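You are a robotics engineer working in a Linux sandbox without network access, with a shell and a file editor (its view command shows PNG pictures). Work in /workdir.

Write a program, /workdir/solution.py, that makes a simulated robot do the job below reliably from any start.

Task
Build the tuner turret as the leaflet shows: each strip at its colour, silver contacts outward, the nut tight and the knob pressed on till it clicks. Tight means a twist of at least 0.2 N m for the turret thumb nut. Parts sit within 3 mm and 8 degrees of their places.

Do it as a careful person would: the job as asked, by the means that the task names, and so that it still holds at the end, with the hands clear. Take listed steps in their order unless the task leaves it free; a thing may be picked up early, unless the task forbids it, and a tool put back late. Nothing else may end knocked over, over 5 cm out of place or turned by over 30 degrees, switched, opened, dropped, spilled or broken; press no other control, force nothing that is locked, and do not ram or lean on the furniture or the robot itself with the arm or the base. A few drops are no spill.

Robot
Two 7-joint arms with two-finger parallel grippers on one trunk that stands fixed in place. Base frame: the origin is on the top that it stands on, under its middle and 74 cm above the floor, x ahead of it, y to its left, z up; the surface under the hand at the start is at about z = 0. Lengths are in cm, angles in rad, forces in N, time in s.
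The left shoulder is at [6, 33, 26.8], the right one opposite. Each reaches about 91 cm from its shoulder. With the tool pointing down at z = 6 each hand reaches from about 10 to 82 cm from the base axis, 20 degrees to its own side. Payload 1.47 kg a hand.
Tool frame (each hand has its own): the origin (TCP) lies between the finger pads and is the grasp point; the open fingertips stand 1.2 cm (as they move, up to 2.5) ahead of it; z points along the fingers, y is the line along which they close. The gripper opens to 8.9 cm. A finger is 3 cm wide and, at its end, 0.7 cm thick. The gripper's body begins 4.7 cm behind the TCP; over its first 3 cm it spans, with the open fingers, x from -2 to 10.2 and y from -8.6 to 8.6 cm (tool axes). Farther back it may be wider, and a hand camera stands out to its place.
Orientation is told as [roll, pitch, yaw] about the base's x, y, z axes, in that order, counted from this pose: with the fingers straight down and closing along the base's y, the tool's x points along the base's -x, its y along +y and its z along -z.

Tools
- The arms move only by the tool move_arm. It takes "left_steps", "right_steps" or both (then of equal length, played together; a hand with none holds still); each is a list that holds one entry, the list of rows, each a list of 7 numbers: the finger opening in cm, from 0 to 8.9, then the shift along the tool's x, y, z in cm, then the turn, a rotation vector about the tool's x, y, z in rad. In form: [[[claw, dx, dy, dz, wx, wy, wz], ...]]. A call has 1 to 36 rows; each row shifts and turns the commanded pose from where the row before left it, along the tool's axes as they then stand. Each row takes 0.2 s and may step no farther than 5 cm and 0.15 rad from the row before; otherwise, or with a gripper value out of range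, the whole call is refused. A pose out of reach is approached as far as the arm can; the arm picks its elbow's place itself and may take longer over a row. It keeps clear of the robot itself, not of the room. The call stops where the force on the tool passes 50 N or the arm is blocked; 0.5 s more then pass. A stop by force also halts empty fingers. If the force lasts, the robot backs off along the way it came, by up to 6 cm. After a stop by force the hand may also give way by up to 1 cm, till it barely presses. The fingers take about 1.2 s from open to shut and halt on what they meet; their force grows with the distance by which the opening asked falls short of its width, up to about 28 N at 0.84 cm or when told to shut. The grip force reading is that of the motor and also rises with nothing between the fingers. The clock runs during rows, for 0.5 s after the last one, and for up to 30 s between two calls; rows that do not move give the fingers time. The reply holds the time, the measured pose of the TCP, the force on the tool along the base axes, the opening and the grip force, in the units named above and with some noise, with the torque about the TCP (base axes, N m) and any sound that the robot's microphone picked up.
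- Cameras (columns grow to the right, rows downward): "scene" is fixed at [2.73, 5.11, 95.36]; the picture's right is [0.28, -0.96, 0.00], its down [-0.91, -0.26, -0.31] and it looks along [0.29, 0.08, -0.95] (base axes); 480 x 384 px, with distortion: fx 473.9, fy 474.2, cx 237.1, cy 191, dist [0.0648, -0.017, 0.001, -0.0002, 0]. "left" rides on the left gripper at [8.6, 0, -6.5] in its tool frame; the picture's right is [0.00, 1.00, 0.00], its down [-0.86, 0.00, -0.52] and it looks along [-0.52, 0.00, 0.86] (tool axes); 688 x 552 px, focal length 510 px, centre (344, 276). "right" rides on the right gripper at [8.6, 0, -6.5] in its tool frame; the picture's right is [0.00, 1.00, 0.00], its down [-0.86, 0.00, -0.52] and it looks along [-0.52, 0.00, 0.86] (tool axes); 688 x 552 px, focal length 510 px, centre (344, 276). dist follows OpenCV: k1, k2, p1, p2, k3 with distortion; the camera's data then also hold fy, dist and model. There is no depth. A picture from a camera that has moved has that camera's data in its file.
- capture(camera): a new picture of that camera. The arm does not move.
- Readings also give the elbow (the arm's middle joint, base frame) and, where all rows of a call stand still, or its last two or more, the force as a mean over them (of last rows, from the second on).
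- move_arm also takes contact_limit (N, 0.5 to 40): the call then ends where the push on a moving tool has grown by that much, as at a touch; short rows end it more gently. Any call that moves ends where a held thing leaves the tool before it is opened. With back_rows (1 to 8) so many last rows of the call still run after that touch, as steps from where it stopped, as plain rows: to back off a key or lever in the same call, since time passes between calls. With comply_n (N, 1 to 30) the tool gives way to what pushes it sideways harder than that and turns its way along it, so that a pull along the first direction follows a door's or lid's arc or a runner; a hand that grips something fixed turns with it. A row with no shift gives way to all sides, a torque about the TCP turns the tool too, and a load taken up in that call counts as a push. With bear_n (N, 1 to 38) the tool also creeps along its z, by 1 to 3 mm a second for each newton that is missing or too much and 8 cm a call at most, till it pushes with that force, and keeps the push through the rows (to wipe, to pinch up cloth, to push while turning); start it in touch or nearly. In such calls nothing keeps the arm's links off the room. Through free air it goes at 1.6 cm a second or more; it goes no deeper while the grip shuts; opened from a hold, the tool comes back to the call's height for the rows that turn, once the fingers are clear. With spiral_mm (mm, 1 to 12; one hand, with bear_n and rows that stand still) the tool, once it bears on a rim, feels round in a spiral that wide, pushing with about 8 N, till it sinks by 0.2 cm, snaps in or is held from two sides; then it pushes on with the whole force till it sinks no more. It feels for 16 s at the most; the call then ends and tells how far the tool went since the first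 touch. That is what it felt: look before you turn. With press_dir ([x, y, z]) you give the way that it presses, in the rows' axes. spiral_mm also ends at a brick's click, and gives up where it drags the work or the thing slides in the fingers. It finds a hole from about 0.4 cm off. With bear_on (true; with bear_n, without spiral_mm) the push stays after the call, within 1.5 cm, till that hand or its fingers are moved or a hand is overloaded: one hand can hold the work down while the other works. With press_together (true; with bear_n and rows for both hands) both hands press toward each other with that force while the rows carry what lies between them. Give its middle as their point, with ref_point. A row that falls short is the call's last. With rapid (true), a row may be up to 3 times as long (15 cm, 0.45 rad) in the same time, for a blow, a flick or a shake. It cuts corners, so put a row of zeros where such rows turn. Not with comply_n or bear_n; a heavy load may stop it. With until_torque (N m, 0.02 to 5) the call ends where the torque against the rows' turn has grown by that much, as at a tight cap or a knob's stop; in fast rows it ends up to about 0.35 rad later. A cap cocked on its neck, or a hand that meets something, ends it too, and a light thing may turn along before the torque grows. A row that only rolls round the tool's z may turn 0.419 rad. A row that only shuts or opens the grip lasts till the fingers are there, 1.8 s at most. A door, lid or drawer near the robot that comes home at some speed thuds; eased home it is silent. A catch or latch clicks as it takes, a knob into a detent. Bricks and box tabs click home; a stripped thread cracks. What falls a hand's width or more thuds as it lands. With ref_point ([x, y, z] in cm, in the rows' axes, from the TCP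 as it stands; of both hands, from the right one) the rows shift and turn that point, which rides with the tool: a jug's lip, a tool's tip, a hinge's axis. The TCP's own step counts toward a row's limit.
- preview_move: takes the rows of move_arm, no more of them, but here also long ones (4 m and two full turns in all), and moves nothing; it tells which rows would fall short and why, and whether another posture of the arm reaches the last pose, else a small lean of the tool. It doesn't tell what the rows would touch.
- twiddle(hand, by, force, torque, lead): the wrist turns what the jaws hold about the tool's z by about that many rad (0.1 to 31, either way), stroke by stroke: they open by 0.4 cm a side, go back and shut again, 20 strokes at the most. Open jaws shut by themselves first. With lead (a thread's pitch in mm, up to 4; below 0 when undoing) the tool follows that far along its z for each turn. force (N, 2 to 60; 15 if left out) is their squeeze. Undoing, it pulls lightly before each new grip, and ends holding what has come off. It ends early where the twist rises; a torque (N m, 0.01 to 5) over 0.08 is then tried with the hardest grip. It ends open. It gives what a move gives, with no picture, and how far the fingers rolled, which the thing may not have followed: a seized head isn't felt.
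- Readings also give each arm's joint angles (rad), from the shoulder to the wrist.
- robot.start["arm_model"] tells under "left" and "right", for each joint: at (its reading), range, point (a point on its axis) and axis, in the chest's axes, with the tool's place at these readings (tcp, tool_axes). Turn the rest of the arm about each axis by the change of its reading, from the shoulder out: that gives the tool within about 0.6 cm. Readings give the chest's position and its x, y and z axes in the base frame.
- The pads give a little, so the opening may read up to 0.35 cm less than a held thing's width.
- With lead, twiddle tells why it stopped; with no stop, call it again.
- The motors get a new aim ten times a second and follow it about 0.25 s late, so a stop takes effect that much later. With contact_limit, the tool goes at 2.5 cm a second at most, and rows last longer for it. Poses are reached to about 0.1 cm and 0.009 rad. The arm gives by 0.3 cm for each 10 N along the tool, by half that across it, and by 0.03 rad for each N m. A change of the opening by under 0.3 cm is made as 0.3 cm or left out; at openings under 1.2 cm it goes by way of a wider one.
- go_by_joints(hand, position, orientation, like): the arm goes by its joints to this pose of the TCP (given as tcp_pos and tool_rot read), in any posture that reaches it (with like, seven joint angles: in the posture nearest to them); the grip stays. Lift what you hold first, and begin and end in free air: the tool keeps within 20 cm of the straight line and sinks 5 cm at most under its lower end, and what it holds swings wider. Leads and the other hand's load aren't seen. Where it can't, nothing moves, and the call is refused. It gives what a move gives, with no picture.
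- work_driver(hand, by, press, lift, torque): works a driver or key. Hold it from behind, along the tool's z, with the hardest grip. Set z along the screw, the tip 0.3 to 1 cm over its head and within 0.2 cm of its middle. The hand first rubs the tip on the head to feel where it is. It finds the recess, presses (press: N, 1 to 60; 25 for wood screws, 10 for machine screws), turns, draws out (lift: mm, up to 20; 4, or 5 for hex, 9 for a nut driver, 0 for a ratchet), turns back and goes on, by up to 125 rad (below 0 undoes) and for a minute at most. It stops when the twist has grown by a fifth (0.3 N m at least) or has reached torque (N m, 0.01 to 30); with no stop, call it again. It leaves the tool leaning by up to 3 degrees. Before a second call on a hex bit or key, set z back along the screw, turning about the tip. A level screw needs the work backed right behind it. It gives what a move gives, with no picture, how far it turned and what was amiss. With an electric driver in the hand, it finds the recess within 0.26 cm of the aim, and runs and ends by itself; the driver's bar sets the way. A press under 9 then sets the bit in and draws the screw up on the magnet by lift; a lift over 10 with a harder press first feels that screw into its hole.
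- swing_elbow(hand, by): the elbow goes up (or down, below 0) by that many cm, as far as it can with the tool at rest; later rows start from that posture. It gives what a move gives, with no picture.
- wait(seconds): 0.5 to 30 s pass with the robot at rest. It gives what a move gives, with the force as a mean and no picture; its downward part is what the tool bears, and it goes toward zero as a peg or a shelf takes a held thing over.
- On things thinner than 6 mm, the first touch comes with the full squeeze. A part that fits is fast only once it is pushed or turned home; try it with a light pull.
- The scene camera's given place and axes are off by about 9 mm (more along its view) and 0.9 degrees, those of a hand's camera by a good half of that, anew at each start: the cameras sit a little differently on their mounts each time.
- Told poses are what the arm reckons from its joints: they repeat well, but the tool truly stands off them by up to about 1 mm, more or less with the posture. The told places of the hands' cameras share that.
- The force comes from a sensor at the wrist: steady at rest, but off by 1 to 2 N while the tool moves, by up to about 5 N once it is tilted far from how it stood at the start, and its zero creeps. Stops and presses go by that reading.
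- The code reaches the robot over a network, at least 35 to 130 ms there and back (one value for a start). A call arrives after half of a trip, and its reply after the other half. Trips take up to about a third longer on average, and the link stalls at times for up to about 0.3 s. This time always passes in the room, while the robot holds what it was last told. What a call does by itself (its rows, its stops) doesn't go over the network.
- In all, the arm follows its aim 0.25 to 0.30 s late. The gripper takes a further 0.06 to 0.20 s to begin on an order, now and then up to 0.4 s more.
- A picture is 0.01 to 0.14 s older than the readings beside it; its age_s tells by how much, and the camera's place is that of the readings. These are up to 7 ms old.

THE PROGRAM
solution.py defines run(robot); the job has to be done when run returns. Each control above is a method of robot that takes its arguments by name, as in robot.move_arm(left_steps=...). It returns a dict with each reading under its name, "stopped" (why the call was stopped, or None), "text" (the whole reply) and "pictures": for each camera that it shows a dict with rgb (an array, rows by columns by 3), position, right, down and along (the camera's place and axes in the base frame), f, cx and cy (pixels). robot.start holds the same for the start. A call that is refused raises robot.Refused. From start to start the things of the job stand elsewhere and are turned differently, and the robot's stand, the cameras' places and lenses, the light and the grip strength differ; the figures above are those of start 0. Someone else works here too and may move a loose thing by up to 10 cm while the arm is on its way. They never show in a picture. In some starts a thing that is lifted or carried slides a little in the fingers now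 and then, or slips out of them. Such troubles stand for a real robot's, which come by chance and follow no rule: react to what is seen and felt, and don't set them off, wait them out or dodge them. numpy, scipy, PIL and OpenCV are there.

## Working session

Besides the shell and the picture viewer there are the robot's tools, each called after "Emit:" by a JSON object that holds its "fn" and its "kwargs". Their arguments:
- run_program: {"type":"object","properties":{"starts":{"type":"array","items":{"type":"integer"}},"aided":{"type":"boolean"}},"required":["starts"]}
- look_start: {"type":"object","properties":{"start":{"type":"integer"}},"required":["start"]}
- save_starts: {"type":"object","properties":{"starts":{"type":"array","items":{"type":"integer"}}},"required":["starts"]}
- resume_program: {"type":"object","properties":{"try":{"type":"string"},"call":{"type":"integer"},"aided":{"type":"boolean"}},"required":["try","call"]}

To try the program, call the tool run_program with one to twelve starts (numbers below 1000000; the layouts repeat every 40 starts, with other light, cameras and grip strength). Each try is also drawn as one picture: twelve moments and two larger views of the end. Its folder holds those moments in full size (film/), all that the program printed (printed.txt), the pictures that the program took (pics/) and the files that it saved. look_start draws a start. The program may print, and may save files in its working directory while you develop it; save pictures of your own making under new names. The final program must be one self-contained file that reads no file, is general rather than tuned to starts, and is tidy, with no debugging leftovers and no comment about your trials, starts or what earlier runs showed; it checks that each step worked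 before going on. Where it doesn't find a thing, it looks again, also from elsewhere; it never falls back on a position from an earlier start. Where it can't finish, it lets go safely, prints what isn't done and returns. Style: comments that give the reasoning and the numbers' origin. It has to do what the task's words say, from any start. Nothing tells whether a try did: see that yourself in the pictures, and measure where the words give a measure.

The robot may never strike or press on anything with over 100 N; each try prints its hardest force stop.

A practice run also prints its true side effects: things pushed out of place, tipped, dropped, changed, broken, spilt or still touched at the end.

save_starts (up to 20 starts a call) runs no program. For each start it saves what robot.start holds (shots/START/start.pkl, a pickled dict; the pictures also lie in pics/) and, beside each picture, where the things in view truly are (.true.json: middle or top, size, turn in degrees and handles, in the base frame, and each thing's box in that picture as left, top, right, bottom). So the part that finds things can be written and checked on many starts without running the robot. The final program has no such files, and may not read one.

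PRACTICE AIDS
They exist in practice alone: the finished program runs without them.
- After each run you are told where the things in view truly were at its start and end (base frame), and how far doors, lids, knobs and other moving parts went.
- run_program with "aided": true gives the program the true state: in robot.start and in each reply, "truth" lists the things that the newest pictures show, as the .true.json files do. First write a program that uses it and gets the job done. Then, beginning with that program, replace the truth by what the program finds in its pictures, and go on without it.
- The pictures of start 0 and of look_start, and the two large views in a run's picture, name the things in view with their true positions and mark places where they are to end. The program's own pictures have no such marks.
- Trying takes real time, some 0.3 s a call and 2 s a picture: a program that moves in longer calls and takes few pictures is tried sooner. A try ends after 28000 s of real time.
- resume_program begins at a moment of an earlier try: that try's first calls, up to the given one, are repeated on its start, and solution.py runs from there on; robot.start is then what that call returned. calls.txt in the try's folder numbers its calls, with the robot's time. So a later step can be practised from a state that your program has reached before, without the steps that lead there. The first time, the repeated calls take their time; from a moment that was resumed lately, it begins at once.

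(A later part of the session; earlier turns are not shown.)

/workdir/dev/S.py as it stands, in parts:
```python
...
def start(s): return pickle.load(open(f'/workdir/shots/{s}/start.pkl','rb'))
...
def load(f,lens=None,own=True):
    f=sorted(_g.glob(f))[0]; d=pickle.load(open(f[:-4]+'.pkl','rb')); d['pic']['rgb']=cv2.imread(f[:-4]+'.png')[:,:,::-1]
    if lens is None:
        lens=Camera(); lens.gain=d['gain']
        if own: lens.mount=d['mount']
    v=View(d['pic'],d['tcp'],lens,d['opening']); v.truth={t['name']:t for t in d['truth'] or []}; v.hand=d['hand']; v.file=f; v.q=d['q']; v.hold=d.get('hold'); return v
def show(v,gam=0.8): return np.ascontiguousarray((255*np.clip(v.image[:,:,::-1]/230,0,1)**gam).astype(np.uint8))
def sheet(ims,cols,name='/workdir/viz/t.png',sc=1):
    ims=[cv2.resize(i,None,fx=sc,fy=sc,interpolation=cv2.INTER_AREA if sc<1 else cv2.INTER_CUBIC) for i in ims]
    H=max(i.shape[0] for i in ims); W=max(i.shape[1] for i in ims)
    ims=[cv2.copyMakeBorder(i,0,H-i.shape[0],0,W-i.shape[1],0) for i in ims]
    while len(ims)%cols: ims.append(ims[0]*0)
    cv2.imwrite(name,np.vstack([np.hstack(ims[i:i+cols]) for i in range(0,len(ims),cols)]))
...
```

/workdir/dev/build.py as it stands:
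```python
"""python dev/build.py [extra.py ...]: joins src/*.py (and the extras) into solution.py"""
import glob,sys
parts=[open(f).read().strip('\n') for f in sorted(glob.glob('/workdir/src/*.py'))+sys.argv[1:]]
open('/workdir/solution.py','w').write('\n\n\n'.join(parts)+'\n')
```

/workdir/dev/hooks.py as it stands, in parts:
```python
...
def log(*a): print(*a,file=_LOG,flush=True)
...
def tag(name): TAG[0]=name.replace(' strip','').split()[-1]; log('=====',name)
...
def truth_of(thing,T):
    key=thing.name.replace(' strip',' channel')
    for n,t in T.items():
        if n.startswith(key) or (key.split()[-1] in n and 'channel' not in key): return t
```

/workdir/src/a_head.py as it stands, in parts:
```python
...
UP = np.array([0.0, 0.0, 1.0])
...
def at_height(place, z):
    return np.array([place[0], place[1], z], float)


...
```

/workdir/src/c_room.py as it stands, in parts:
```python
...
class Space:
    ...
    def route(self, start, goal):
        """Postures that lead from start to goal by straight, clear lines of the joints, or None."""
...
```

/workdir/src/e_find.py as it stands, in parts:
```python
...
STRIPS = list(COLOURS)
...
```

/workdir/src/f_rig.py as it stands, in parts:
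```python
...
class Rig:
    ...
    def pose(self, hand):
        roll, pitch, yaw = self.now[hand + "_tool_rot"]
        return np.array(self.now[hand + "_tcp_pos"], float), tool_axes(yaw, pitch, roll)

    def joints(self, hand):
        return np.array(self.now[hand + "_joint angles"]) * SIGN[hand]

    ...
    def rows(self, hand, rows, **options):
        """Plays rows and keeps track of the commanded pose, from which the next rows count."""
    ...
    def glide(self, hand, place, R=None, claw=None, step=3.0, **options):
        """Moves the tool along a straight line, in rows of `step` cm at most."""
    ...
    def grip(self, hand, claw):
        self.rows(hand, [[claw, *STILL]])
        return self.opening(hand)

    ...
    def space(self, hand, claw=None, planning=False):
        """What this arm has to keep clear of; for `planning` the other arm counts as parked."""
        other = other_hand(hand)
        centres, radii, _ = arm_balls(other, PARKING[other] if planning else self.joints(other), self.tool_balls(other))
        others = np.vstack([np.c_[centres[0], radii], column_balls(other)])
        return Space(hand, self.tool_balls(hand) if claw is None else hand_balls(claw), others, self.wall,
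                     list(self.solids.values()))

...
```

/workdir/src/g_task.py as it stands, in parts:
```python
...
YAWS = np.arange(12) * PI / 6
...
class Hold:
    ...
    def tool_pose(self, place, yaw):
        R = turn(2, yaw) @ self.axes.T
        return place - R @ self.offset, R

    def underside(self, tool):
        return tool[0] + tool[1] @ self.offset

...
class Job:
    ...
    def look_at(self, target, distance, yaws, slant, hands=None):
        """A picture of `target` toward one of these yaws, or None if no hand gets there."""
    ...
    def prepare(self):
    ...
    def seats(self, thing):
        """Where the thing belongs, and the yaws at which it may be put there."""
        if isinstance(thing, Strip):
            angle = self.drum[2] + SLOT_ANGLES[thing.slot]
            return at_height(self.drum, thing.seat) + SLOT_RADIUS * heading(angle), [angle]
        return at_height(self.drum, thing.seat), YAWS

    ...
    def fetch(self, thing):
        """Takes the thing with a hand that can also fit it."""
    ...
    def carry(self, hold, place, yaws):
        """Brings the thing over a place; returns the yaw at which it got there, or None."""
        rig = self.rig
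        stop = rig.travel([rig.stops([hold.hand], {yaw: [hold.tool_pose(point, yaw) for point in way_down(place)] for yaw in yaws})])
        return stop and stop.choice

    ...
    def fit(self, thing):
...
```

View /workdir/viz/t.png

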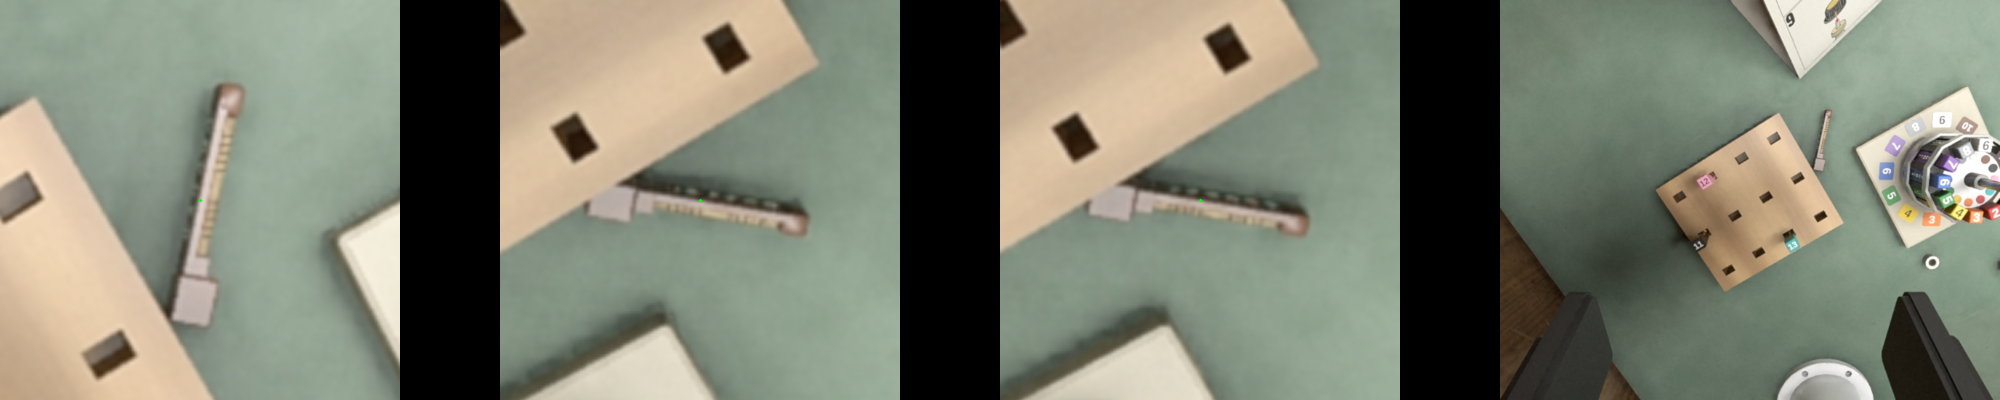

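```bash
cd /workdir && for f in $(grep -l "^LOST" runs/0[12]*/log.txt); do echo "# $f"; grep -B4 -A1 "^LOST" $f | grep -v "^picture\|^TRUTH\|^part\|^head" | cut -c1-110 | tail -5; done 2>/dev/null | head -70
```

```text
# runs/021_start22/log.txt
  move_arm left t=647.5 p=[16.0, -12.66, 2.92] F=[0.5, 0.5, 0.2] o=2.16  
  move_arm left t=648.5 p=[16.0, -12.65, 4.92] F=[0.4, 0.4, -0.1] o=1.79  
SLID retaining plate 648.5 move_arm [-0.1   0.05  1.97] dtilt 0 [16.1, -12.6, 0.7] open 1.79
LOST in move_arm 649.1 stopped in row 1 (left hand): the held thing left the tool; the commanded pose is now t
SETBACK the retaining plate slipped out of the fingers
# runs/023_start69/log.txt
  move_arm right t=512.1 p=[37.47, 7.45, 2.93] F=[-0.2, -0.6, 0.1] o=4.0 {'contact_limit': 6} 
  move_arm right t=513.5 p=[37.47, 7.44, 2.93] F=[0.3, -0.7, 0.0] o=2.04  
  move_arm right t=514.5 p=[37.43, 7.39, 4.95] F=[0.0, -0.4, -0.7] o=2.04  
LOST in move_arm 515.8 stopped in row 4 (right hand): the held thing left the tool; the commanded pose is now 
SETBACK the retaining plate slipped out of the fingers [37.41  7.36 11.34]
# runs/023_start78/log.txt
  move_arm left t=510.1 p=[28.13, 5.86, 2.9] F=[0.1, 0.4, -0.2] o=3.88 {'contact_limit': 6} 
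  move_arm left t=511.6 p=[28.13, 5.86, 2.91] F=[0.0, 0.4, -0.2] o=2.12  
  move_arm left t=512.7 p=[28.12, 5.84, 4.89] F=[0.1, 0.5, -1.1] o=2.12  
LOST in move_arm 513.9 stopped in row 4 (left hand): the held thing left the tool; the commanded pose is now t
SETBACK the retaining plate slipped out of the fingers [28.14  5.86  9.98]
# runs/029_start43/log.txt
  move_arm right t=624.8 p=[36.62, -5.63, 2.9] F=[-0.3, -0.2, 0.1] o=3.67 {'contact_limit': 6} 
  move_arm right t=626.2 p=[36.63, -5.63, 2.91] F=[-0.1, 0.0, 0.2] o=1.85  
  move_arm right t=627.1 p=[36.57, -5.65, 4.9] F=[0.0, 0.0, -0.6] o=1.85  
LOST in move_arm 628.6 stopped in row 5 (right hand): the held thing left the tool; the commanded pose is now 
SETBACK the detent star slipped out of the fingers [36.61 -5.61 14.73]
# runs/029_start44/log.txt
  move_arm right t=649.9 p=[20.14, 6.2, 2.94] F=[0.1, -0.2, -0.1] o=3.6 {'contact_limit': 6} 
  move_arm right t=651.4 p=[20.14, 6.2, 2.95] F=[0.2, -0.4, 0.0] o=1.83  
  move_arm right t=652.4 p=[20.07, 6.18, 4.91] F=[-0.1, -0.1, -0.7] o=1.83  
LOST in move_arm 654.1 stopped in row 6 (right hand): the held thing left the tool; the commanded pose is now 
SETBACK the detent star slipped out of the fingers [20.1   6.29 16.1 ]
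# runs/029_start68/log.txt
  move_arm left t=424.9 p=[39.46, 21.86, 26.33] F=[0.2, 0.2, -0.1] o=1.2  
travel left 0.0 0.9 [-2.04  0.51  1.57  1.84  2.61 -1.34 -2.42]
leg left off 0.02 [36.98 15.68 26.32] 3.0
LOST in go_by_joints 428.4 stopped (left hand): the held thing left the tool; the commanded pose is now the me
SETBACK the brown strip slipped out of the fingers [34.97 12.35 17.99]
# runs/029_start70/log.txt
  move_arm left t=201.4 p=[29.88, 37.47, 11.29] F=[0.0, 0.5, 0.0] o=3.0  
  move_arm left t=203.0 p=[29.9, 37.51, 8.71] F=[-0.2, 0.5, 0.2] o=3.0 {'contact_limit': 6} 
  move_arm left t=204.4 p=[29.9, 37.51, 8.71] F=[-0.1, 0.5, 0.2] o=1.2  
LOST in move_arm 205.7 stopped in row 2 (left hand): the held thing left the tool; the commanded pose is now t
SETBACK the orange strip slipped out of the fingers [29.88 37.5   2.53]
```

```bash
cd /workdir && python - <<'EOF'
exec(open('dev/S.py').read())
import re
ims=[]
for f in sorted(_g.glob('runs/029_start68/v0*_left_*.png'))[8:34]:
    v=load(f)
    if v.hold is not None and len(ims)<3: ims.append(show(v)[120:552,194:494])
for f in sorted(_g.glob('runs/029_start68/v0*block.png')): ims.append(cv2.resize(show(load(f))[130:400,200:500],None,fx=1.6,fy=1.6,interpolation=cv2.INTER_CUBIC))
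sheet(ims,5)
EOF
```

```text
(no output)
```

View /workdir/viz/t.png

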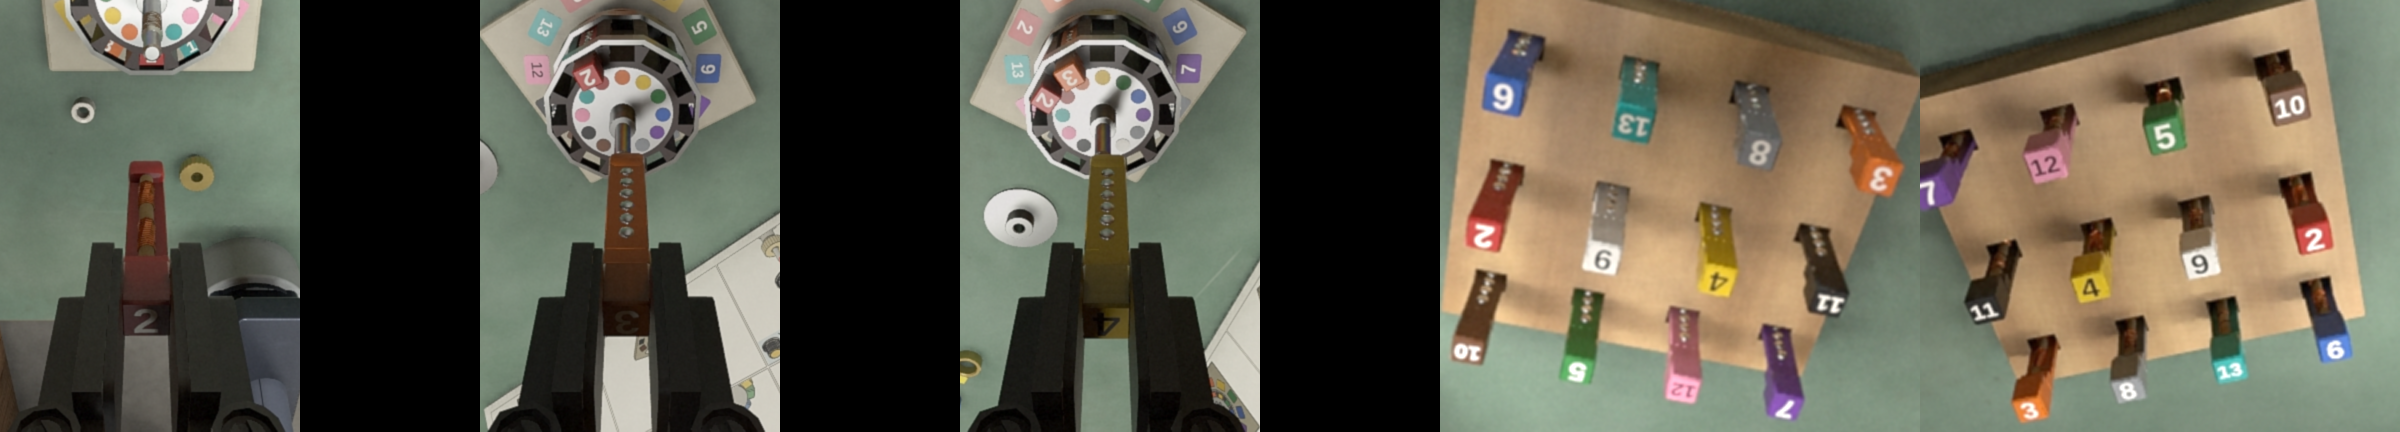

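```bash
cd /workdir && cat > dev/x_drop.py <<'EOF'
def run(robot):
    job=Job(robot); rig=job.rig; job.prepare()
    rng=np.random.default_rng(int(abs(sum(robot.start['right_tcp_pos']))*100+job.block[0]*1000)); odd=rng.integers(2)
    rise=rig.rise
    for strip in job.strips:
        tag(strip.name)
        try:
            if strip.slot%2==odd: job.fit(strip); continue
            h=rng.choice([rng.uniform(3,17),17.6],p=[0.65,0.35])
            def part_rise(hand):
                rig.glide(hand,rig.aim[hand][0]+2*UP,step=1.0); rig.glide(hand,rig.aim[hand][0]+(h-2)*UP)
            rig.rise=part_rise
            try: hold=job.fetch(strip)
            finally: rig.rise=rise
            hand=hold.hand; share=0
            if h>17.5:
                share=rng.uniform(0.1,1.0)
                go=rig.go
                def part_go(hand,goal,pose):
                    way=rig.space(hand).route(rig.joints(hand),goal)
                    if way is None: return False
                    q=way[0]+(way[1]-way[0])*share
                    return go(hand,q,tool_pose(hand,q))
                rig.go=part_go
                try: job.carry(hold,*job.seats(strip))
                finally: rig.go=go
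            spot=hold.underside(rig.pose(hand)); del rig.holds[hand]
            rig.rows(hand,[[2.2,*(rng.normal(size=2)*0.1),0,*(rng.normal(size=3)*0.01)]]); rig.rise(hand)
            tag('drop'+STRIPS[strip.slot]); y0=rng.integers(4)
            for k in range(3):
                job.look_at(at_height(spot,2),32,YAWS[(y0+4*k+np.arange(3))%12],0.4)
            t=truth_of(strip,TRUTH); log('DROP',strip.name,'h',round(h,1),round(share,2),spot,t['centre'],t['yaw'],t['tilt'],t.get('foot_top_z'),'block',job.block,'drum',job.drum)
        except Trouble as e:
            log('TROUBLE',e)
            for hold in list(rig.holds.values()): del rig.holds[hold.hand]
            rig.grip(rig.busy,3.0); rig.rise(rig.busy)
    pickle.dump(dict(block=job.block,sockets=job.sockets,drum=job.drum,wall=rig.wall),open('job.pkl','wb'))
EOF
python dev/build.py dev/hooks.py dev/x_drop.py
```

```text
(no output)
```

Emit:
{"fn": "run_program", "kwargs": {"starts": [74,75,76,77,79,80,81,82], "aided": true}}

```text
start 74: the program ran to its end; ended at 523 s after 406 calls; force stops 0; side effects: none; picture: runs/030_start74/film.png
truly, at the start (base frame, cm): red channel strip middle [29.4, 24.0, 3.9], turned -94.0 degrees; orange channel strip middle [25.2, 36.3, 3.9], turned -94.0 degrees; yellow channel strip middle [29.9, 31.9, 3.9], turned -94.0 degrees; green channel strip middle [34.6, 27.6, 3.9], turned -94.0 degrees; blue channel strip middle [24.4, 24.3, 3.9], turned -94.0 degrees; purple channel strip middle [35.2, 35.6, 3.9], turned -94.0 degrees; grey channel strip middle [24.9, 32.3, 3.9], turned -94.0 degrees; white channel strip middle [29.6, 28.0, 3.9], turned -94.0 degrees; brown channel strip middle [34.4, 23.6, 3.9], turned -94.0 degrees;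 black channel strip middle [30.2, 35.9, 3.9], turned -94.0 degrees; pink channel strip middle [34.9, 31.6, 3.9], turned -94.0 degrees; teal channel strip middle [24.6, 28.3, 3.9], turned -94.0 degrees; retaining plate middle [28.8, -11.3, 0.7], turned -168.0 degrees; detent star middle [31.7, -19.5, 0.6], turned 4.0 degrees; nylon collar middle [39.5, -8.7, 0.5], turned -48.0 degrees; turret thumb nut middle [13.3, 4.8, 0.7], turned 64.0 degrees
truly, at the end (base frame, cm): red channel strip middle [29.3, 23.9, 3.9], turned -94.0 degrees; orange channel strip middle [24.1, 9.6, 6.2], turned -120.0 degrees; yellow channel strip middle [19.9, 44.3, 0.6], turned -169.0 degrees; green channel strip middle [27.0, 11.2, 6.2], turned -180.0 degrees; blue channel strip middle [25.2, 19.4, 0.6], turned -130.0 degrees; purple channel strip middle [29.8, 9.7, 6.2], turned 119.0 degrees; grey channel strip middle [24.9, 32.3, 3.9], turned -94.0 degrees; white channel strip middle [29.9, 6.3, 6.2], turned 62.0 degrees; brown channel strip middle [33.7, 19.6, 0.6], turned -96.0 degrees; black channel strip middle [27.0, 4.7, 6.2], turned 0.0 degrees; pink channel strip middle [34.9, 31.6, 3.9], turned -94.0 degrees; teal channel strip middle [24.2, 6.4, 6.2], turned -60.0 degrees; retaining plate middle [28.8, -11.3, 0.7], turned -168.0 degrees; nylon collar middle [39.5, -8.7, 0.5], turned -48.0 degrees; turret thumb nut middle [13.3, 4.8, 0.7], turned 64.0 degrees; channel knob middle [14.3, -9.3, 1.0], turned -42.0 degrees

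start 75: the program ran to its end; ended at 585 s after 427 calls; force stops 0; side effects: none; picture: runs/030_start75/film.png
truly, at the start (base frame, cm): red channel strip middle [17.9, 42.8, 3.9], turned -87.0 degrees; orange channel strip middle [12.3, 54.5, 3.9], turned -87.0 degrees; yellow channel strip middle [17.5, 50.8, 3.9], turned -87.0 degrees; green channel strip middle [22.7, 47.1, 3.9], turned -87.0 degrees; blue channel strip middle [12.9, 42.6, 3.9], turned -87.0 degrees; purple channel strip middle [22.3, 55.0, 3.9], turned -87.0 degrees; grey channel strip middle [12.5, 50.5, 3.9], turned -87.0 degrees; white channel strip middle [17.7, 46.8, 3.9], turned -87.0 degrees; brown channel strip middle [22.9, 43.1, 3.9], turned -87.0 degrees; black channel strip middle [17.3, 54.8, 3.9], turned -87.0 degrees; pink channel strip middle [22.5, 51.1, 3.9], turned -87.0 degrees; teal channel strip middle [12.7, 46.6, 3.9], turned -87.0 degrees; retaining plate middle [34.2, 44.6, 0.7], turned 0.0 degrees; detent star middle [40.6, 33.8, 0.6], turned -136.0 degrees; nylon collar middle [19.5, 16.1, 0.5], turned -46.0 degrees; turret thumb nut middle [18.3, 7.9, 0.7], turned -143.0 degrees
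truly, at the end (base frame, cm): red channel strip middle [23.5, 32.2, 4.8], turned -119.0 degrees; orange channel strip middle [24.2, 29.7, 6.2], turned -123.0 degrees; yellow channel strip middle [19.5, 48.3, 3.4], turned 169.0 degrees; green channel strip middle [27.0, 31.3, 6.2], turned 179.0 degrees; blue channel strip middle [15.4, 42.5, 3.4], turned -92.0 degrees; purple channel strip middle [29.9, 29.7, 6.2], turned 117.0 degrees; grey channel strip middle [12.5, 50.5, 3.9], turned -88.0 degrees; white channel strip middle [29.9, 26.4, 6.2], turned 60.0 degrees; brown channel strip middle [25.9, 44.9, 0.6], turned -169.0 degrees; black channel strip middle [27.0, 24.7, 6.2], turned -2.0 degrees; pink channel strip middle [33.2, 36.3, 0.4], turned -134.0 degrees; teal channel strip middle [24.1, 26.3, 6.2], turned -60.0 degrees; retaining plate middle [34.2, 44.6, 0.7], turned 0.0 degrees; detent star middle [40.6, 33.8, 0.6], turned -136.0 degrees; turret thumb nut middle [18.3, 7.9, 0.7], turned -143.0 degrees; channel knob middle [31.5, 16.0, 1.0], turned -45.0 degrees

start 76: the program ran to its end; ended at 519 s after 408 calls; force stops 0; side effects: none; picture: runs/030_start76/film.png
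truly, at the start (base frame, cm): red channel strip middle [25.4, 22.8, 3.9], turned -97.0 degrees; orange channel strip middle [21.9, 35.3, 3.9], turned -97.0 degrees; yellow channel strip middle [26.4, 30.8, 3.9], turned -97.0 degrees; green channel strip middle [30.8, 26.2, 3.9], turned -97.0 degrees; blue channel strip middle [20.4, 23.4, 3.9], turned -97.0 degrees; purple channel strip middle [31.8, 34.1, 3.9], turned -97.0 degrees; grey channel strip middle [21.4, 31.4, 3.9], turned -97.0 degrees; white channel strip middle [25.9, 26.8, 3.9], turned -97.0 degrees; brown channel strip middle [30.3, 22.2, 3.9], turned -97.0 degrees; black channel strip middle [26.8, 34.7, 3.9], turned -97.0 degrees; pink channel strip middle [31.3, 30.2, 3.9], turned -97.0 degrees; teal channel strip middle [20.9, 27.4, 3.9], turned -97.0 degrees; retaining plate middle [39.6, 15.7, 0.7], turned 122.0 degrees; detent star middle [41.9, -8.8, 0.6], turned -6.0 degrees; nylon collar middle [32.7, -9.7, 0.5], turned 85.0 degrees; turret thumb nut middle [11.8, -8.6, 0.7], turned 177.0 degrees
truly, at the end (base frame, cm): red channel strip middle [23.7, 8.0, 6.2], turned -90.0 degrees; orange channel strip middle [24.8, 39.8, 0.6], turned -139.0 degrees; yellow channel strip middle [25.4, 10.9, 6.2], turned -147.0 degrees; green channel strip middle [25.4, 28.5, 3.6], turned -114.0 degrees; blue channel strip middle [28.7, 10.8, 6.2], turned 150.0 degrees; purple channel strip middle [22.5, 17.7, 0.6], turned -42.0 degrees; grey channel strip middle [30.3, 8.0, 6.2], turned 89.0 degrees; white channel strip middle [35.7, 7.3, 0.6], turned 53.0 degrees; brown channel strip middle [28.6, 5.1, 6.2], turned 29.0 degrees; black channel strip middle [24.4, 33.9, 3.6], turned 12.0 degrees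; pink channel strip middle [25.4, 5.2, 6.2], turned -28.0 degrees; teal channel strip middle [20.9, 27.4, 3.9], turned -97.0 degrees; retaining plate middle [39.6, 15.7, 0.7], turned 122.0 degrees; detent star middle [41.9, -8.8, 0.6], turned -6.0 degrees; nylon collar middle [32.7, -9.7, 0.5], turned 85.0 degrees; turret thumb nut middle [11.8, -8.6, 0.7], turned 177.0 degrees

start 77: the program ran to its end; ended at 563 s after 425 calls; force stops 0; side effects: none; picture: runs/030_start77/film.png
truly, at the start (base frame, cm): red channel strip middle [15.9, 45.2, 3.9], turned -84.0 degrees; orange channel strip middle [9.6, 56.5, 3.9], turned -84.0 degrees; yellow channel strip middle [15.0, 53.1, 3.9], turned -84.0 degrees; green channel strip middle [20.4, 49.7, 3.9], turned -84.0 degrees; blue channel strip middle [11.0, 44.6, 3.9], turned -84.0 degrees; purple channel strip middle [19.5, 57.7, 3.9], turned -84.0 degrees; grey channel strip middle [10.1, 52.6, 3.9], turned -84.0 degrees; white channel strip middle [15.5, 49.2, 3.9], turned -84.0 degrees; brown channel strip middle [20.9, 45.8, 3.9], turned -84.0 degrees; black channel strip middle [14.6, 57.1, 3.9], turned -84.0 degrees; pink channel strip middle [20.0, 53.7, 3.9], turned -84.0 degrees; teal channel strip middle [10.5, 48.6, 3.9], turned -84.0 degrees; retaining plate middle [22.4, 19.4, 0.7], turned -98.0 degrees; detent star middle [35.2, 25.6, 0.6], turned 160.0 degrees; turret thumb nut middle [5.8, 19.4, 0.7], turned 48.0 degrees; channel knob middle [31.9, 16.4, 1.0], turned 87.0 degrees
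truly, at the end (base frame, cm): red channel strip middle [14.3, 40.0, 0.6], turned 137.0 degrees; orange channel strip middle [19.1, 34.7, 6.2], turned -120.0 degrees; green channel strip middle [22.0, 36.3, 6.2], turned 180.0 degrees; blue channel strip middle [4.5, 42.2, 0.4], turned -56.0 degrees; purple channel strip middle [24.9, 34.6, 6.2], turned 124.0 degrees; white channel strip middle [24.8, 31.3, 6.2], turned 61.0 degrees; black channel strip middle [22.0, 29.7, 6.2], turned 0.0 degrees; teal channel strip middle [19.1, 31.4, 6.2], turned -59.0 degrees; retaining plate middle [22.4, 19.4, 0.7], turned -98.0 degrees; detent star middle [35.2, 25.6, 0.6], turned 160.0 degrees; nylon collar middle [12.6, 25.1, 0.5], turned -16.0 degrees; turret thumb nut middle [5.8, 19.4, 0.7], turned 48.0 degrees; channel knob middle [31.9, 16.4, 1.0], turned 87.0 degrees; turret drum middle [22.0, 33.0, 8.1], turned -90.0 degrees; strip block middle [15.1, 51.1, 1.5], turned -83.0 degrees; turret leaflet middle [53.3, 33.0, 13.3], turned -90.0 degrees

start 79: the program ran to its end; ended at 549 s after 418 calls; force stops 0; side effects: none; picture: runs/030_start79/film.png
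truly, at the start (base frame, cm): red channel strip middle [22.9, 19.4, 3.9], turned -92.0 degrees; yellow channel strip middle [23.2, 27.4, 3.9], turned -92.0 degrees; green channel strip middle [28.1, 23.2, 3.9], turned -92.0 degrees; blue channel strip middle [17.9, 19.6, 3.9], turned -92.0 degrees; purple channel strip middle [28.4, 31.2, 3.9], turned -92.0 degrees; grey channel strip middle [18.2, 27.6, 3.9], turned -92.0 degrees; white channel strip middle [23.1, 23.4, 3.9], turned -92.0 degrees; brown channel strip middle [27.9, 19.2, 3.9], turned -92.0 degrees; black channel strip middle [23.4, 31.4, 3.9], turned -92.0 degrees; pink channel strip middle [28.2, 27.2, 3.9], turned -92.0 degrees; teal channel strip middle [18.1, 23.6, 3.9], turned -92.0 degrees; retaining plate middle [34.8, 5.7, 0.7], turned 124.0 degrees; detent star middle [29.6, -5.1, 0.6], turned 137.0 degrees; nylon collar middle [9.2, 15.1, 0.5], turned 115.0 degrees; turret thumb nut middle [7.0, 5.0, 0.7], turned 61.0 degrees; channel knob middle [11.8, -16.6, 1.0], turned 128.0 degrees
truly, at the end (base frame, cm): red channel strip middle [22.1, 16.2, 0.4], turned -81.0 degrees; orange channel strip middle [19.2, 9.6, 6.2], turned -120.0 degrees; green channel strip middle [22.0, 11.3, 6.2], turned -180.0 degrees; blue channel strip middle [18.3, 15.9, 1.0], turned -96.0 degrees; purple channel strip middle [24.9, 9.7, 6.2], turned 120.0 degrees; white channel strip middle [24.9, 6.4, 6.2], turned 60.0 degrees; brown channel strip middle [30.8, 16.8, 0.6], turned 166.0 degrees; black channel strip middle [22.0, 4.7, 6.2], turned 0.0 degrees; teal channel strip middle [19.1, 6.4, 6.2], turned -60.0 degrees; retaining plate middle [34.8, 5.7, 0.7], turned 124.0 degrees; detent star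 middle [29.6, -5.1, 0.6], turned 137.0 degrees; nylon collar middle [9.2, 15.1, 0.5], turned 115.0 degrees; turret thumb nut middle [7.0, 5.0, 0.7], turned 61.0 degrees; channel knob middle [11.8, -16.6, 1.0], turned 128.0 degrees; turret drum middle [22.0, 8.0, 8.1], turned -90.0 degrees; strip block middle [22.9, 25.4, 1.5], turned -92.0 degrees

start 80: the program ran to its end; ended at 555 s after 430 calls; force stops 0; side effects: none; picture: runs/030_start80/film.png
truly, at the start (base frame, cm): red channel strip middle [23.5, 24.4, 3.9], turned -115.0 degrees; orange channel strip middle [24.0, 37.4, 3.9], turned -115.0 degrees; yellow channel strip middle [26.8, 31.7, 3.9], turned -115.0 degrees; green channel strip middle [29.7, 26.0, 3.9], turned -115.0 degrees; blue channel strip middle [18.9, 26.5, 3.9], turned -115.0 degrees; purple channel strip middle [33.1, 33.2, 3.9], turned -115.0 degrees; grey channel strip middle [22.3, 33.8, 3.9], turned -115.0 degrees; white channel strip middle [25.1, 28.1, 3.9], turned -115.0 degrees; brown channel strip middle [28.0, 22.3, 3.9], turned -115.0 degrees; black channel strip middle [28.5, 35.3, 3.9], turned -115.0 degrees; pink channel strip middle [31.4, 29.6, 3.9], turned -115.0 degrees; teal channel strip middle [20.6, 30.2, 3.9], turned -115.0 degrees; retaining plate middle [42.8, 8.1, 0.7], turned 145.0 degrees; detent star middle [37.6, -10.2, 0.6], turned 19.0 degrees; nylon collar middle [27.4, -4.5, 0.5], turned -37.0 degrees; turret thumb nut middle [27.7, -12.3, 0.7], turned 65.0 degrees
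truly, at the end (base frame, cm): red channel strip middle [23.4, 24.4, 3.9], turned -115.0 degrees; orange channel strip middle [24.1, 9.6, 6.2], turned -119.0 degrees; yellow channel strip middle [26.8, 31.6, 3.9], turned -115.0 degrees; green channel strip middle [27.0, 11.3, 6.2], turned 180.0 degrees; blue channel strip middle [21.2, 29.0, 3.6], turned 140.0 degrees; purple channel strip middle [29.9, 9.6, 6.2], turned 122.0 degrees; white channel strip middle [29.8, 6.3, 6.2], turned 60.0 degrees; brown channel strip middle [29.5, 21.6, 5.3], turned -115.0 degrees; black channel strip middle [27.0, 4.7, 6.2], turned 1.0 degrees; teal channel strip middle [24.1, 6.3, 6.2], turned -60.0 degrees; detent star middle [37.6, -10.2, 0.6], turned 19.0 degrees; nylon collar middle [27.4, -4.5, 0.5], turned -37.0 degrees; turret thumb nut middle [27.7, -12.3, 0.7], turned 65.0 degrees; channel knob middle [14.3, -9.5, 1.0], turned -156.0 degrees; turret drum middle [27.0, 8.0, 8.1], turned -90.0 degrees; strip block middle [25.8, 29.9, 1.5], turned -115.0 degrees

start 81: the program ran to its end; ended at 578 s after 423 calls; force stops 0; side effects: none; picture: runs/030_start81/film.png
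truly, at the start (base frame, cm): red channel strip middle [30.0, 19.4, 3.9], turned -71.0 degrees; orange channel strip middle [21.4, 29.2, 3.9], turned -71.0 degrees; yellow channel strip middle [27.4, 27.0, 3.9], turned -71.0 degrees; green channel strip middle [33.5, 24.8, 3.9], turned -71.0 degrees; blue channel strip middle [25.2, 17.8, 3.9], turned -71.0 degrees; purple channel strip middle [30.9, 32.3, 3.9], turned -71.0 degrees; grey channel strip middle [22.7, 25.4, 3.9], turned -71.0 degrees; white channel strip middle [28.7, 23.2, 3.9], turned -71.0 degrees; brown channel strip middle [34.7, 21.0, 3.9], turned -71.0 degrees; black channel strip middle [26.2, 30.7, 3.9], turned -71.0 degrees; pink channel strip middle [32.2, 28.5, 3.9], turned -71.0 degrees; teal channel strip middle [24.0, 21.6, 3.9], turned -71.0 degrees; retaining plate middle [2.8, -10.3, 0.7], turned -117.0 degrees; detent star middle [28.1, -10.8, 0.6], turned -29.0 degrees; nylon collar middle [4.2, 9.3, 0.5], turned -25.0 degrees; turret thumb nut middle [21.1, -13.1, 0.7], turned -112.0 degrees
truly, at the end (base frame, cm): red channel strip middle [18.7, 3.0, 6.2], turned -89.0 degrees; orange channel strip middle [21.4, 29.2, 3.9], turned -71.0 degrees; yellow channel strip middle [20.3, 5.9, 6.2], turned -150.0 degrees; green channel strip middle [30.6, 23.2, 3.4], turned 175.0 degrees; blue channel strip middle [23.6, 5.8, 6.2], turned 150.0 degrees; purple channel strip middle [30.9, 32.4, 3.9], turned -73.0 degrees; grey channel strip middle [25.3, 3.0, 6.2], turned 89.0 degrees; white channel strip middle [22.9, 23.5, 3.6], turned -120.0 degrees; brown channel strip middle [23.7, 0.1, 6.2], turned 30.0 degrees; black channel strip middle [26.1, 30.7, 3.9], turned -70.0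 degrees; pink channel strip middle [20.3, 0.1, 6.2], turned -30.0 degrees; teal channel strip middle [25.9, 12.9, 2.0], turned -71.0 degrees; retaining plate middle [2.8, -10.3, 0.7], turned -117.0 degrees; detent star middle [28.1, -10.8, 0.6], turned -29.0 degrees; nylon collar middle [4.2, 9.3, 0.5], turned -25.0 degrees; turret thumb nut middle [21.1, -13.1, 0.7], turned -112.0 degrees

start 82: the program ran to its end; ended at 537 s after 406 calls; force stops 0; side effects: none; picture: runs/030_start82/film.png
truly, at the start (base frame, cm): red channel strip middle [26.1, 39.4, 3.9], turned -94.0 degrees; orange channel strip middle [22.1, 51.7, 3.9], turned -94.0 degrees; yellow channel strip middle [26.7, 47.4, 3.9], turned -94.0 degrees; green channel strip middle [31.4, 43.0, 3.9], turned -94.0 degrees; blue channel strip middle [21.1, 39.8, 3.9], turned -94.0 degrees; purple channel strip middle [32.0, 50.9, 3.9], turned -94.0 degrees; grey channel strip middle [21.8, 47.7, 3.9], turned -94.0 degrees; white channel strip middle [26.4, 43.4, 3.9], turned -94.0 degrees; brown channel strip middle [31.1, 39.0, 3.9], turned -94.0 degrees; black channel strip middle [27.0, 51.3, 3.9], turned -94.0 degrees; pink channel strip middle [31.7, 47.0, 3.9], turned -94.0 degrees; teal channel strip middle [21.4, 43.8, 3.9], turned -94.0 degrees; retaining plate middle [34.9, 13.1, 0.7], turned -121.0 degrees; detent star middle [44.0, 38.8, 0.6], turned 170.0 degrees; nylon collar middle [38.4, 29.7, 0.5], turned 78.0 degrees; channel knob middle [24.8, 7.8, 1.0], turned -124.0 degrees
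truly, at the end (base frame, cm): red channel strip middle [23.7, 28.0, 6.2], turned -90.0 degrees; orange channel strip middle [16.6, 29.4, 0.6], turned 66.0 degrees; yellow channel strip middle [25.3, 30.8, 6.2], turned -149.0 degrees; green channel strip middle [31.4, 42.9, 3.9], turned -94.0 degrees; purple channel strip middle [32.0, 51.0, 3.9], turned -94.0 degrees; white channel strip middle [22.5, 40.7, 3.4], turned 152.0 degrees; brown channel strip middle [28.7, 25.2, 6.2], turned 30.0 degrees; black channel strip middle [32.3, 34.1, 2.0], turned -27.0 degrees; pink channel strip middle [25.4, 25.1, 6.2], turned -30.0 degrees; teal channel strip middle [21.4, 43.7, 3.9], turned -94.0 degrees; retaining plate middle [34.9, 13.1, 0.7], turned -121.0 degrees; detent star middle [44.0, 38.8, 0.6], turned 170.0 degrees; nylon collar middle [38.4, 29.7, 0.5], turned 78.0 degrees; strip block middle [26.4, 45.4, 1.5], turned -94.0 degrees; turret drum middle [27.0, 28.0, 8.1], turned -90.0 degrees
```

```bash
cd /workdir && python dev/build.py dev/hooks.py && wc -l src/* dev/*.py solution.py && cat dev/build.py && cat dev/hooks.py
```

```text
    64 src/a_head.py
   108 src/b_arm.py
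   163 src/c_room.py
   216 src/d_view.py
   384 src/e_find.py
   220 src/f_rig.py
   504 src/g_task.py
    54 dev/S.py
     4 dev/build.py
    44 dev/carve.py
    24 dev/carve2.py
    10 dev/crop.py
    43 dev/hooks.py
    19 dev/layouts.py
   111 dev/lib.py
    23 dev/m_drum.py
    22 dev/maps.py
    16 dev/mont.py
     8 dev/sub.py
    10 dev/tile.py
    76 dev/vis.py
    41 dev/x_collect.py
    37 dev/x_drop.py
     6 dev/x_survey.py
  1716 solution.py
  3923 total
"""python dev/build.py [extra.py ...]: joins src/*.py (and the extras) into solution.py"""
import glob,sys
parts=[open(f).read().strip('\n') for f in sorted(glob.glob('/workdir/src/*.py'))+sys.argv[1:]]
open('/workdir/solution.py','w').write('\n\n\n'.join(parts)+'\n')
import pickle
np.set_printoptions(precision=2,suppress=True,linewidth=220)
_N=[0]; _LOG=open('log.txt','w'); TAG=['']; TRUTH={}
def log(*a): print(*a,file=_LOG,flush=True)
def keep(rig,hand,reply):
    _N[0]+=1; pic=dict(reply['pictures'][hand]); name=f'v{_N[0]:03d}_{hand}_{TAG[0]}'
    for t in reply.get('truth') or []: TRUTH[t['name']]=t
    cv2.imwrite(name+'.png',pic.pop('rgb')[:,:,::-1])
    pickle.dump(dict(pic=pic,tcp=rig.pose(hand)[0],hand=hand,opening=rig.opening(hand),truth=reply.get('truth'),mount=rig.lens[hand].mount.copy(),gain=rig.lens[hand].gain.copy(),q=rig.joints(hand),hold=(rig.holds[hand].offset,rig.holds[hand].axes) if hand in rig.holds else None),open(name+'.pkl','wb'))
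    log('picture',name)
_call=Rig.call
def _logged(self,control,**k):
    try: o=_call(self,control,**k)
    except Setback:
        log('LOST in',control,self.now['time_s'],self.now['stopped'],[l[:160] for l in self.now['text'].split('\n') if 'heard' in l]); raise
    extra=[l[:160] for l in o['text'].split('\n') if not any(l.startswith(x) for x in('time_s','left_','right_','chest','left joints','right joints','head','stops so'))]
    h=k.get('hand') or ('left' if 'left_steps' in k else 'right')
    if control!='wait' and (control!='go_by_joints' or extra):
        log(f"  {control} {h} t={o['time_s']} p={o[h+'_tcp_pos']} F={o[h+'_ft_force']} o={o[h+'_opening']}",{a:b for a,b in k.items() if 'steps' not in a and a not in('press_dir','like','orientation','hand')} or '',extra or '')
    for hand,hold in self.holds.items():
        t=truth_of(hold.thing,{t['name']:t for t in o.get('truth') or []})
        if t:
            tool=self.pose(hand); A=tool[1]@hold.axes; e=(np.array(t['centre'])-hold.underside(tool)-A[:,2]*t['size'][2]/2)@tool[1]
            dt=t['tilt']-np.degrees(np.arccos(np.clip(A[2,2],-1,1)))
            if norm(e-getattr(hold,'_e',0))>0.25 or abs(dt-getattr(hold,'_t',0))>3:
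                log('SLID',hold.thing.name,o['time_s'],control,e,'dtilt',round(dt),t['centre'],'open',o[hand+'_opening']); hold._e=e; hold._t=dt
    if any('leant' in l for l in extra): print('LEANT',o['time_s'],extra)
    return o
Rig.call=_logged
def tag(name): TAG[0]=name.replace(' strip','').split()[-1]; log('=====',name)
def compare(thing,hold=None,tool=None):
    key=thing.name.replace(' strip',' channel')
    for n,t in TRUTH.items():
        if n.startswith(key) or (key.split()[-1] in n and 'channel' not in key):
            if hold is None: mid=thing.place+UP*t['size'][2]/2; yaw=thing.yaw
            else: A=tool[1]@hold.axes; mid=hold.underside(tool)+A[:,2]*t['size'][2]/2; yaw=np.arctan2(A[1,0],A[0,0])
            e=np.array(t['centre'])-mid
            log('TRUTH',n,'held' if hold else 'lying','err',e if hold is None else e@tool[1],'tilt',t.get('tilt'),'dyaw',round(np.degrees(wrap(np.radians(t['yaw']-90)-yaw,PI/6)),1))

def truth_of(thing,T):
    key=thing.name.replace(' strip',' channel')
    for n,t in T.items():
        if n.startswith(key) or (key.split()[-1] in n and 'channel' not in key): return t
```

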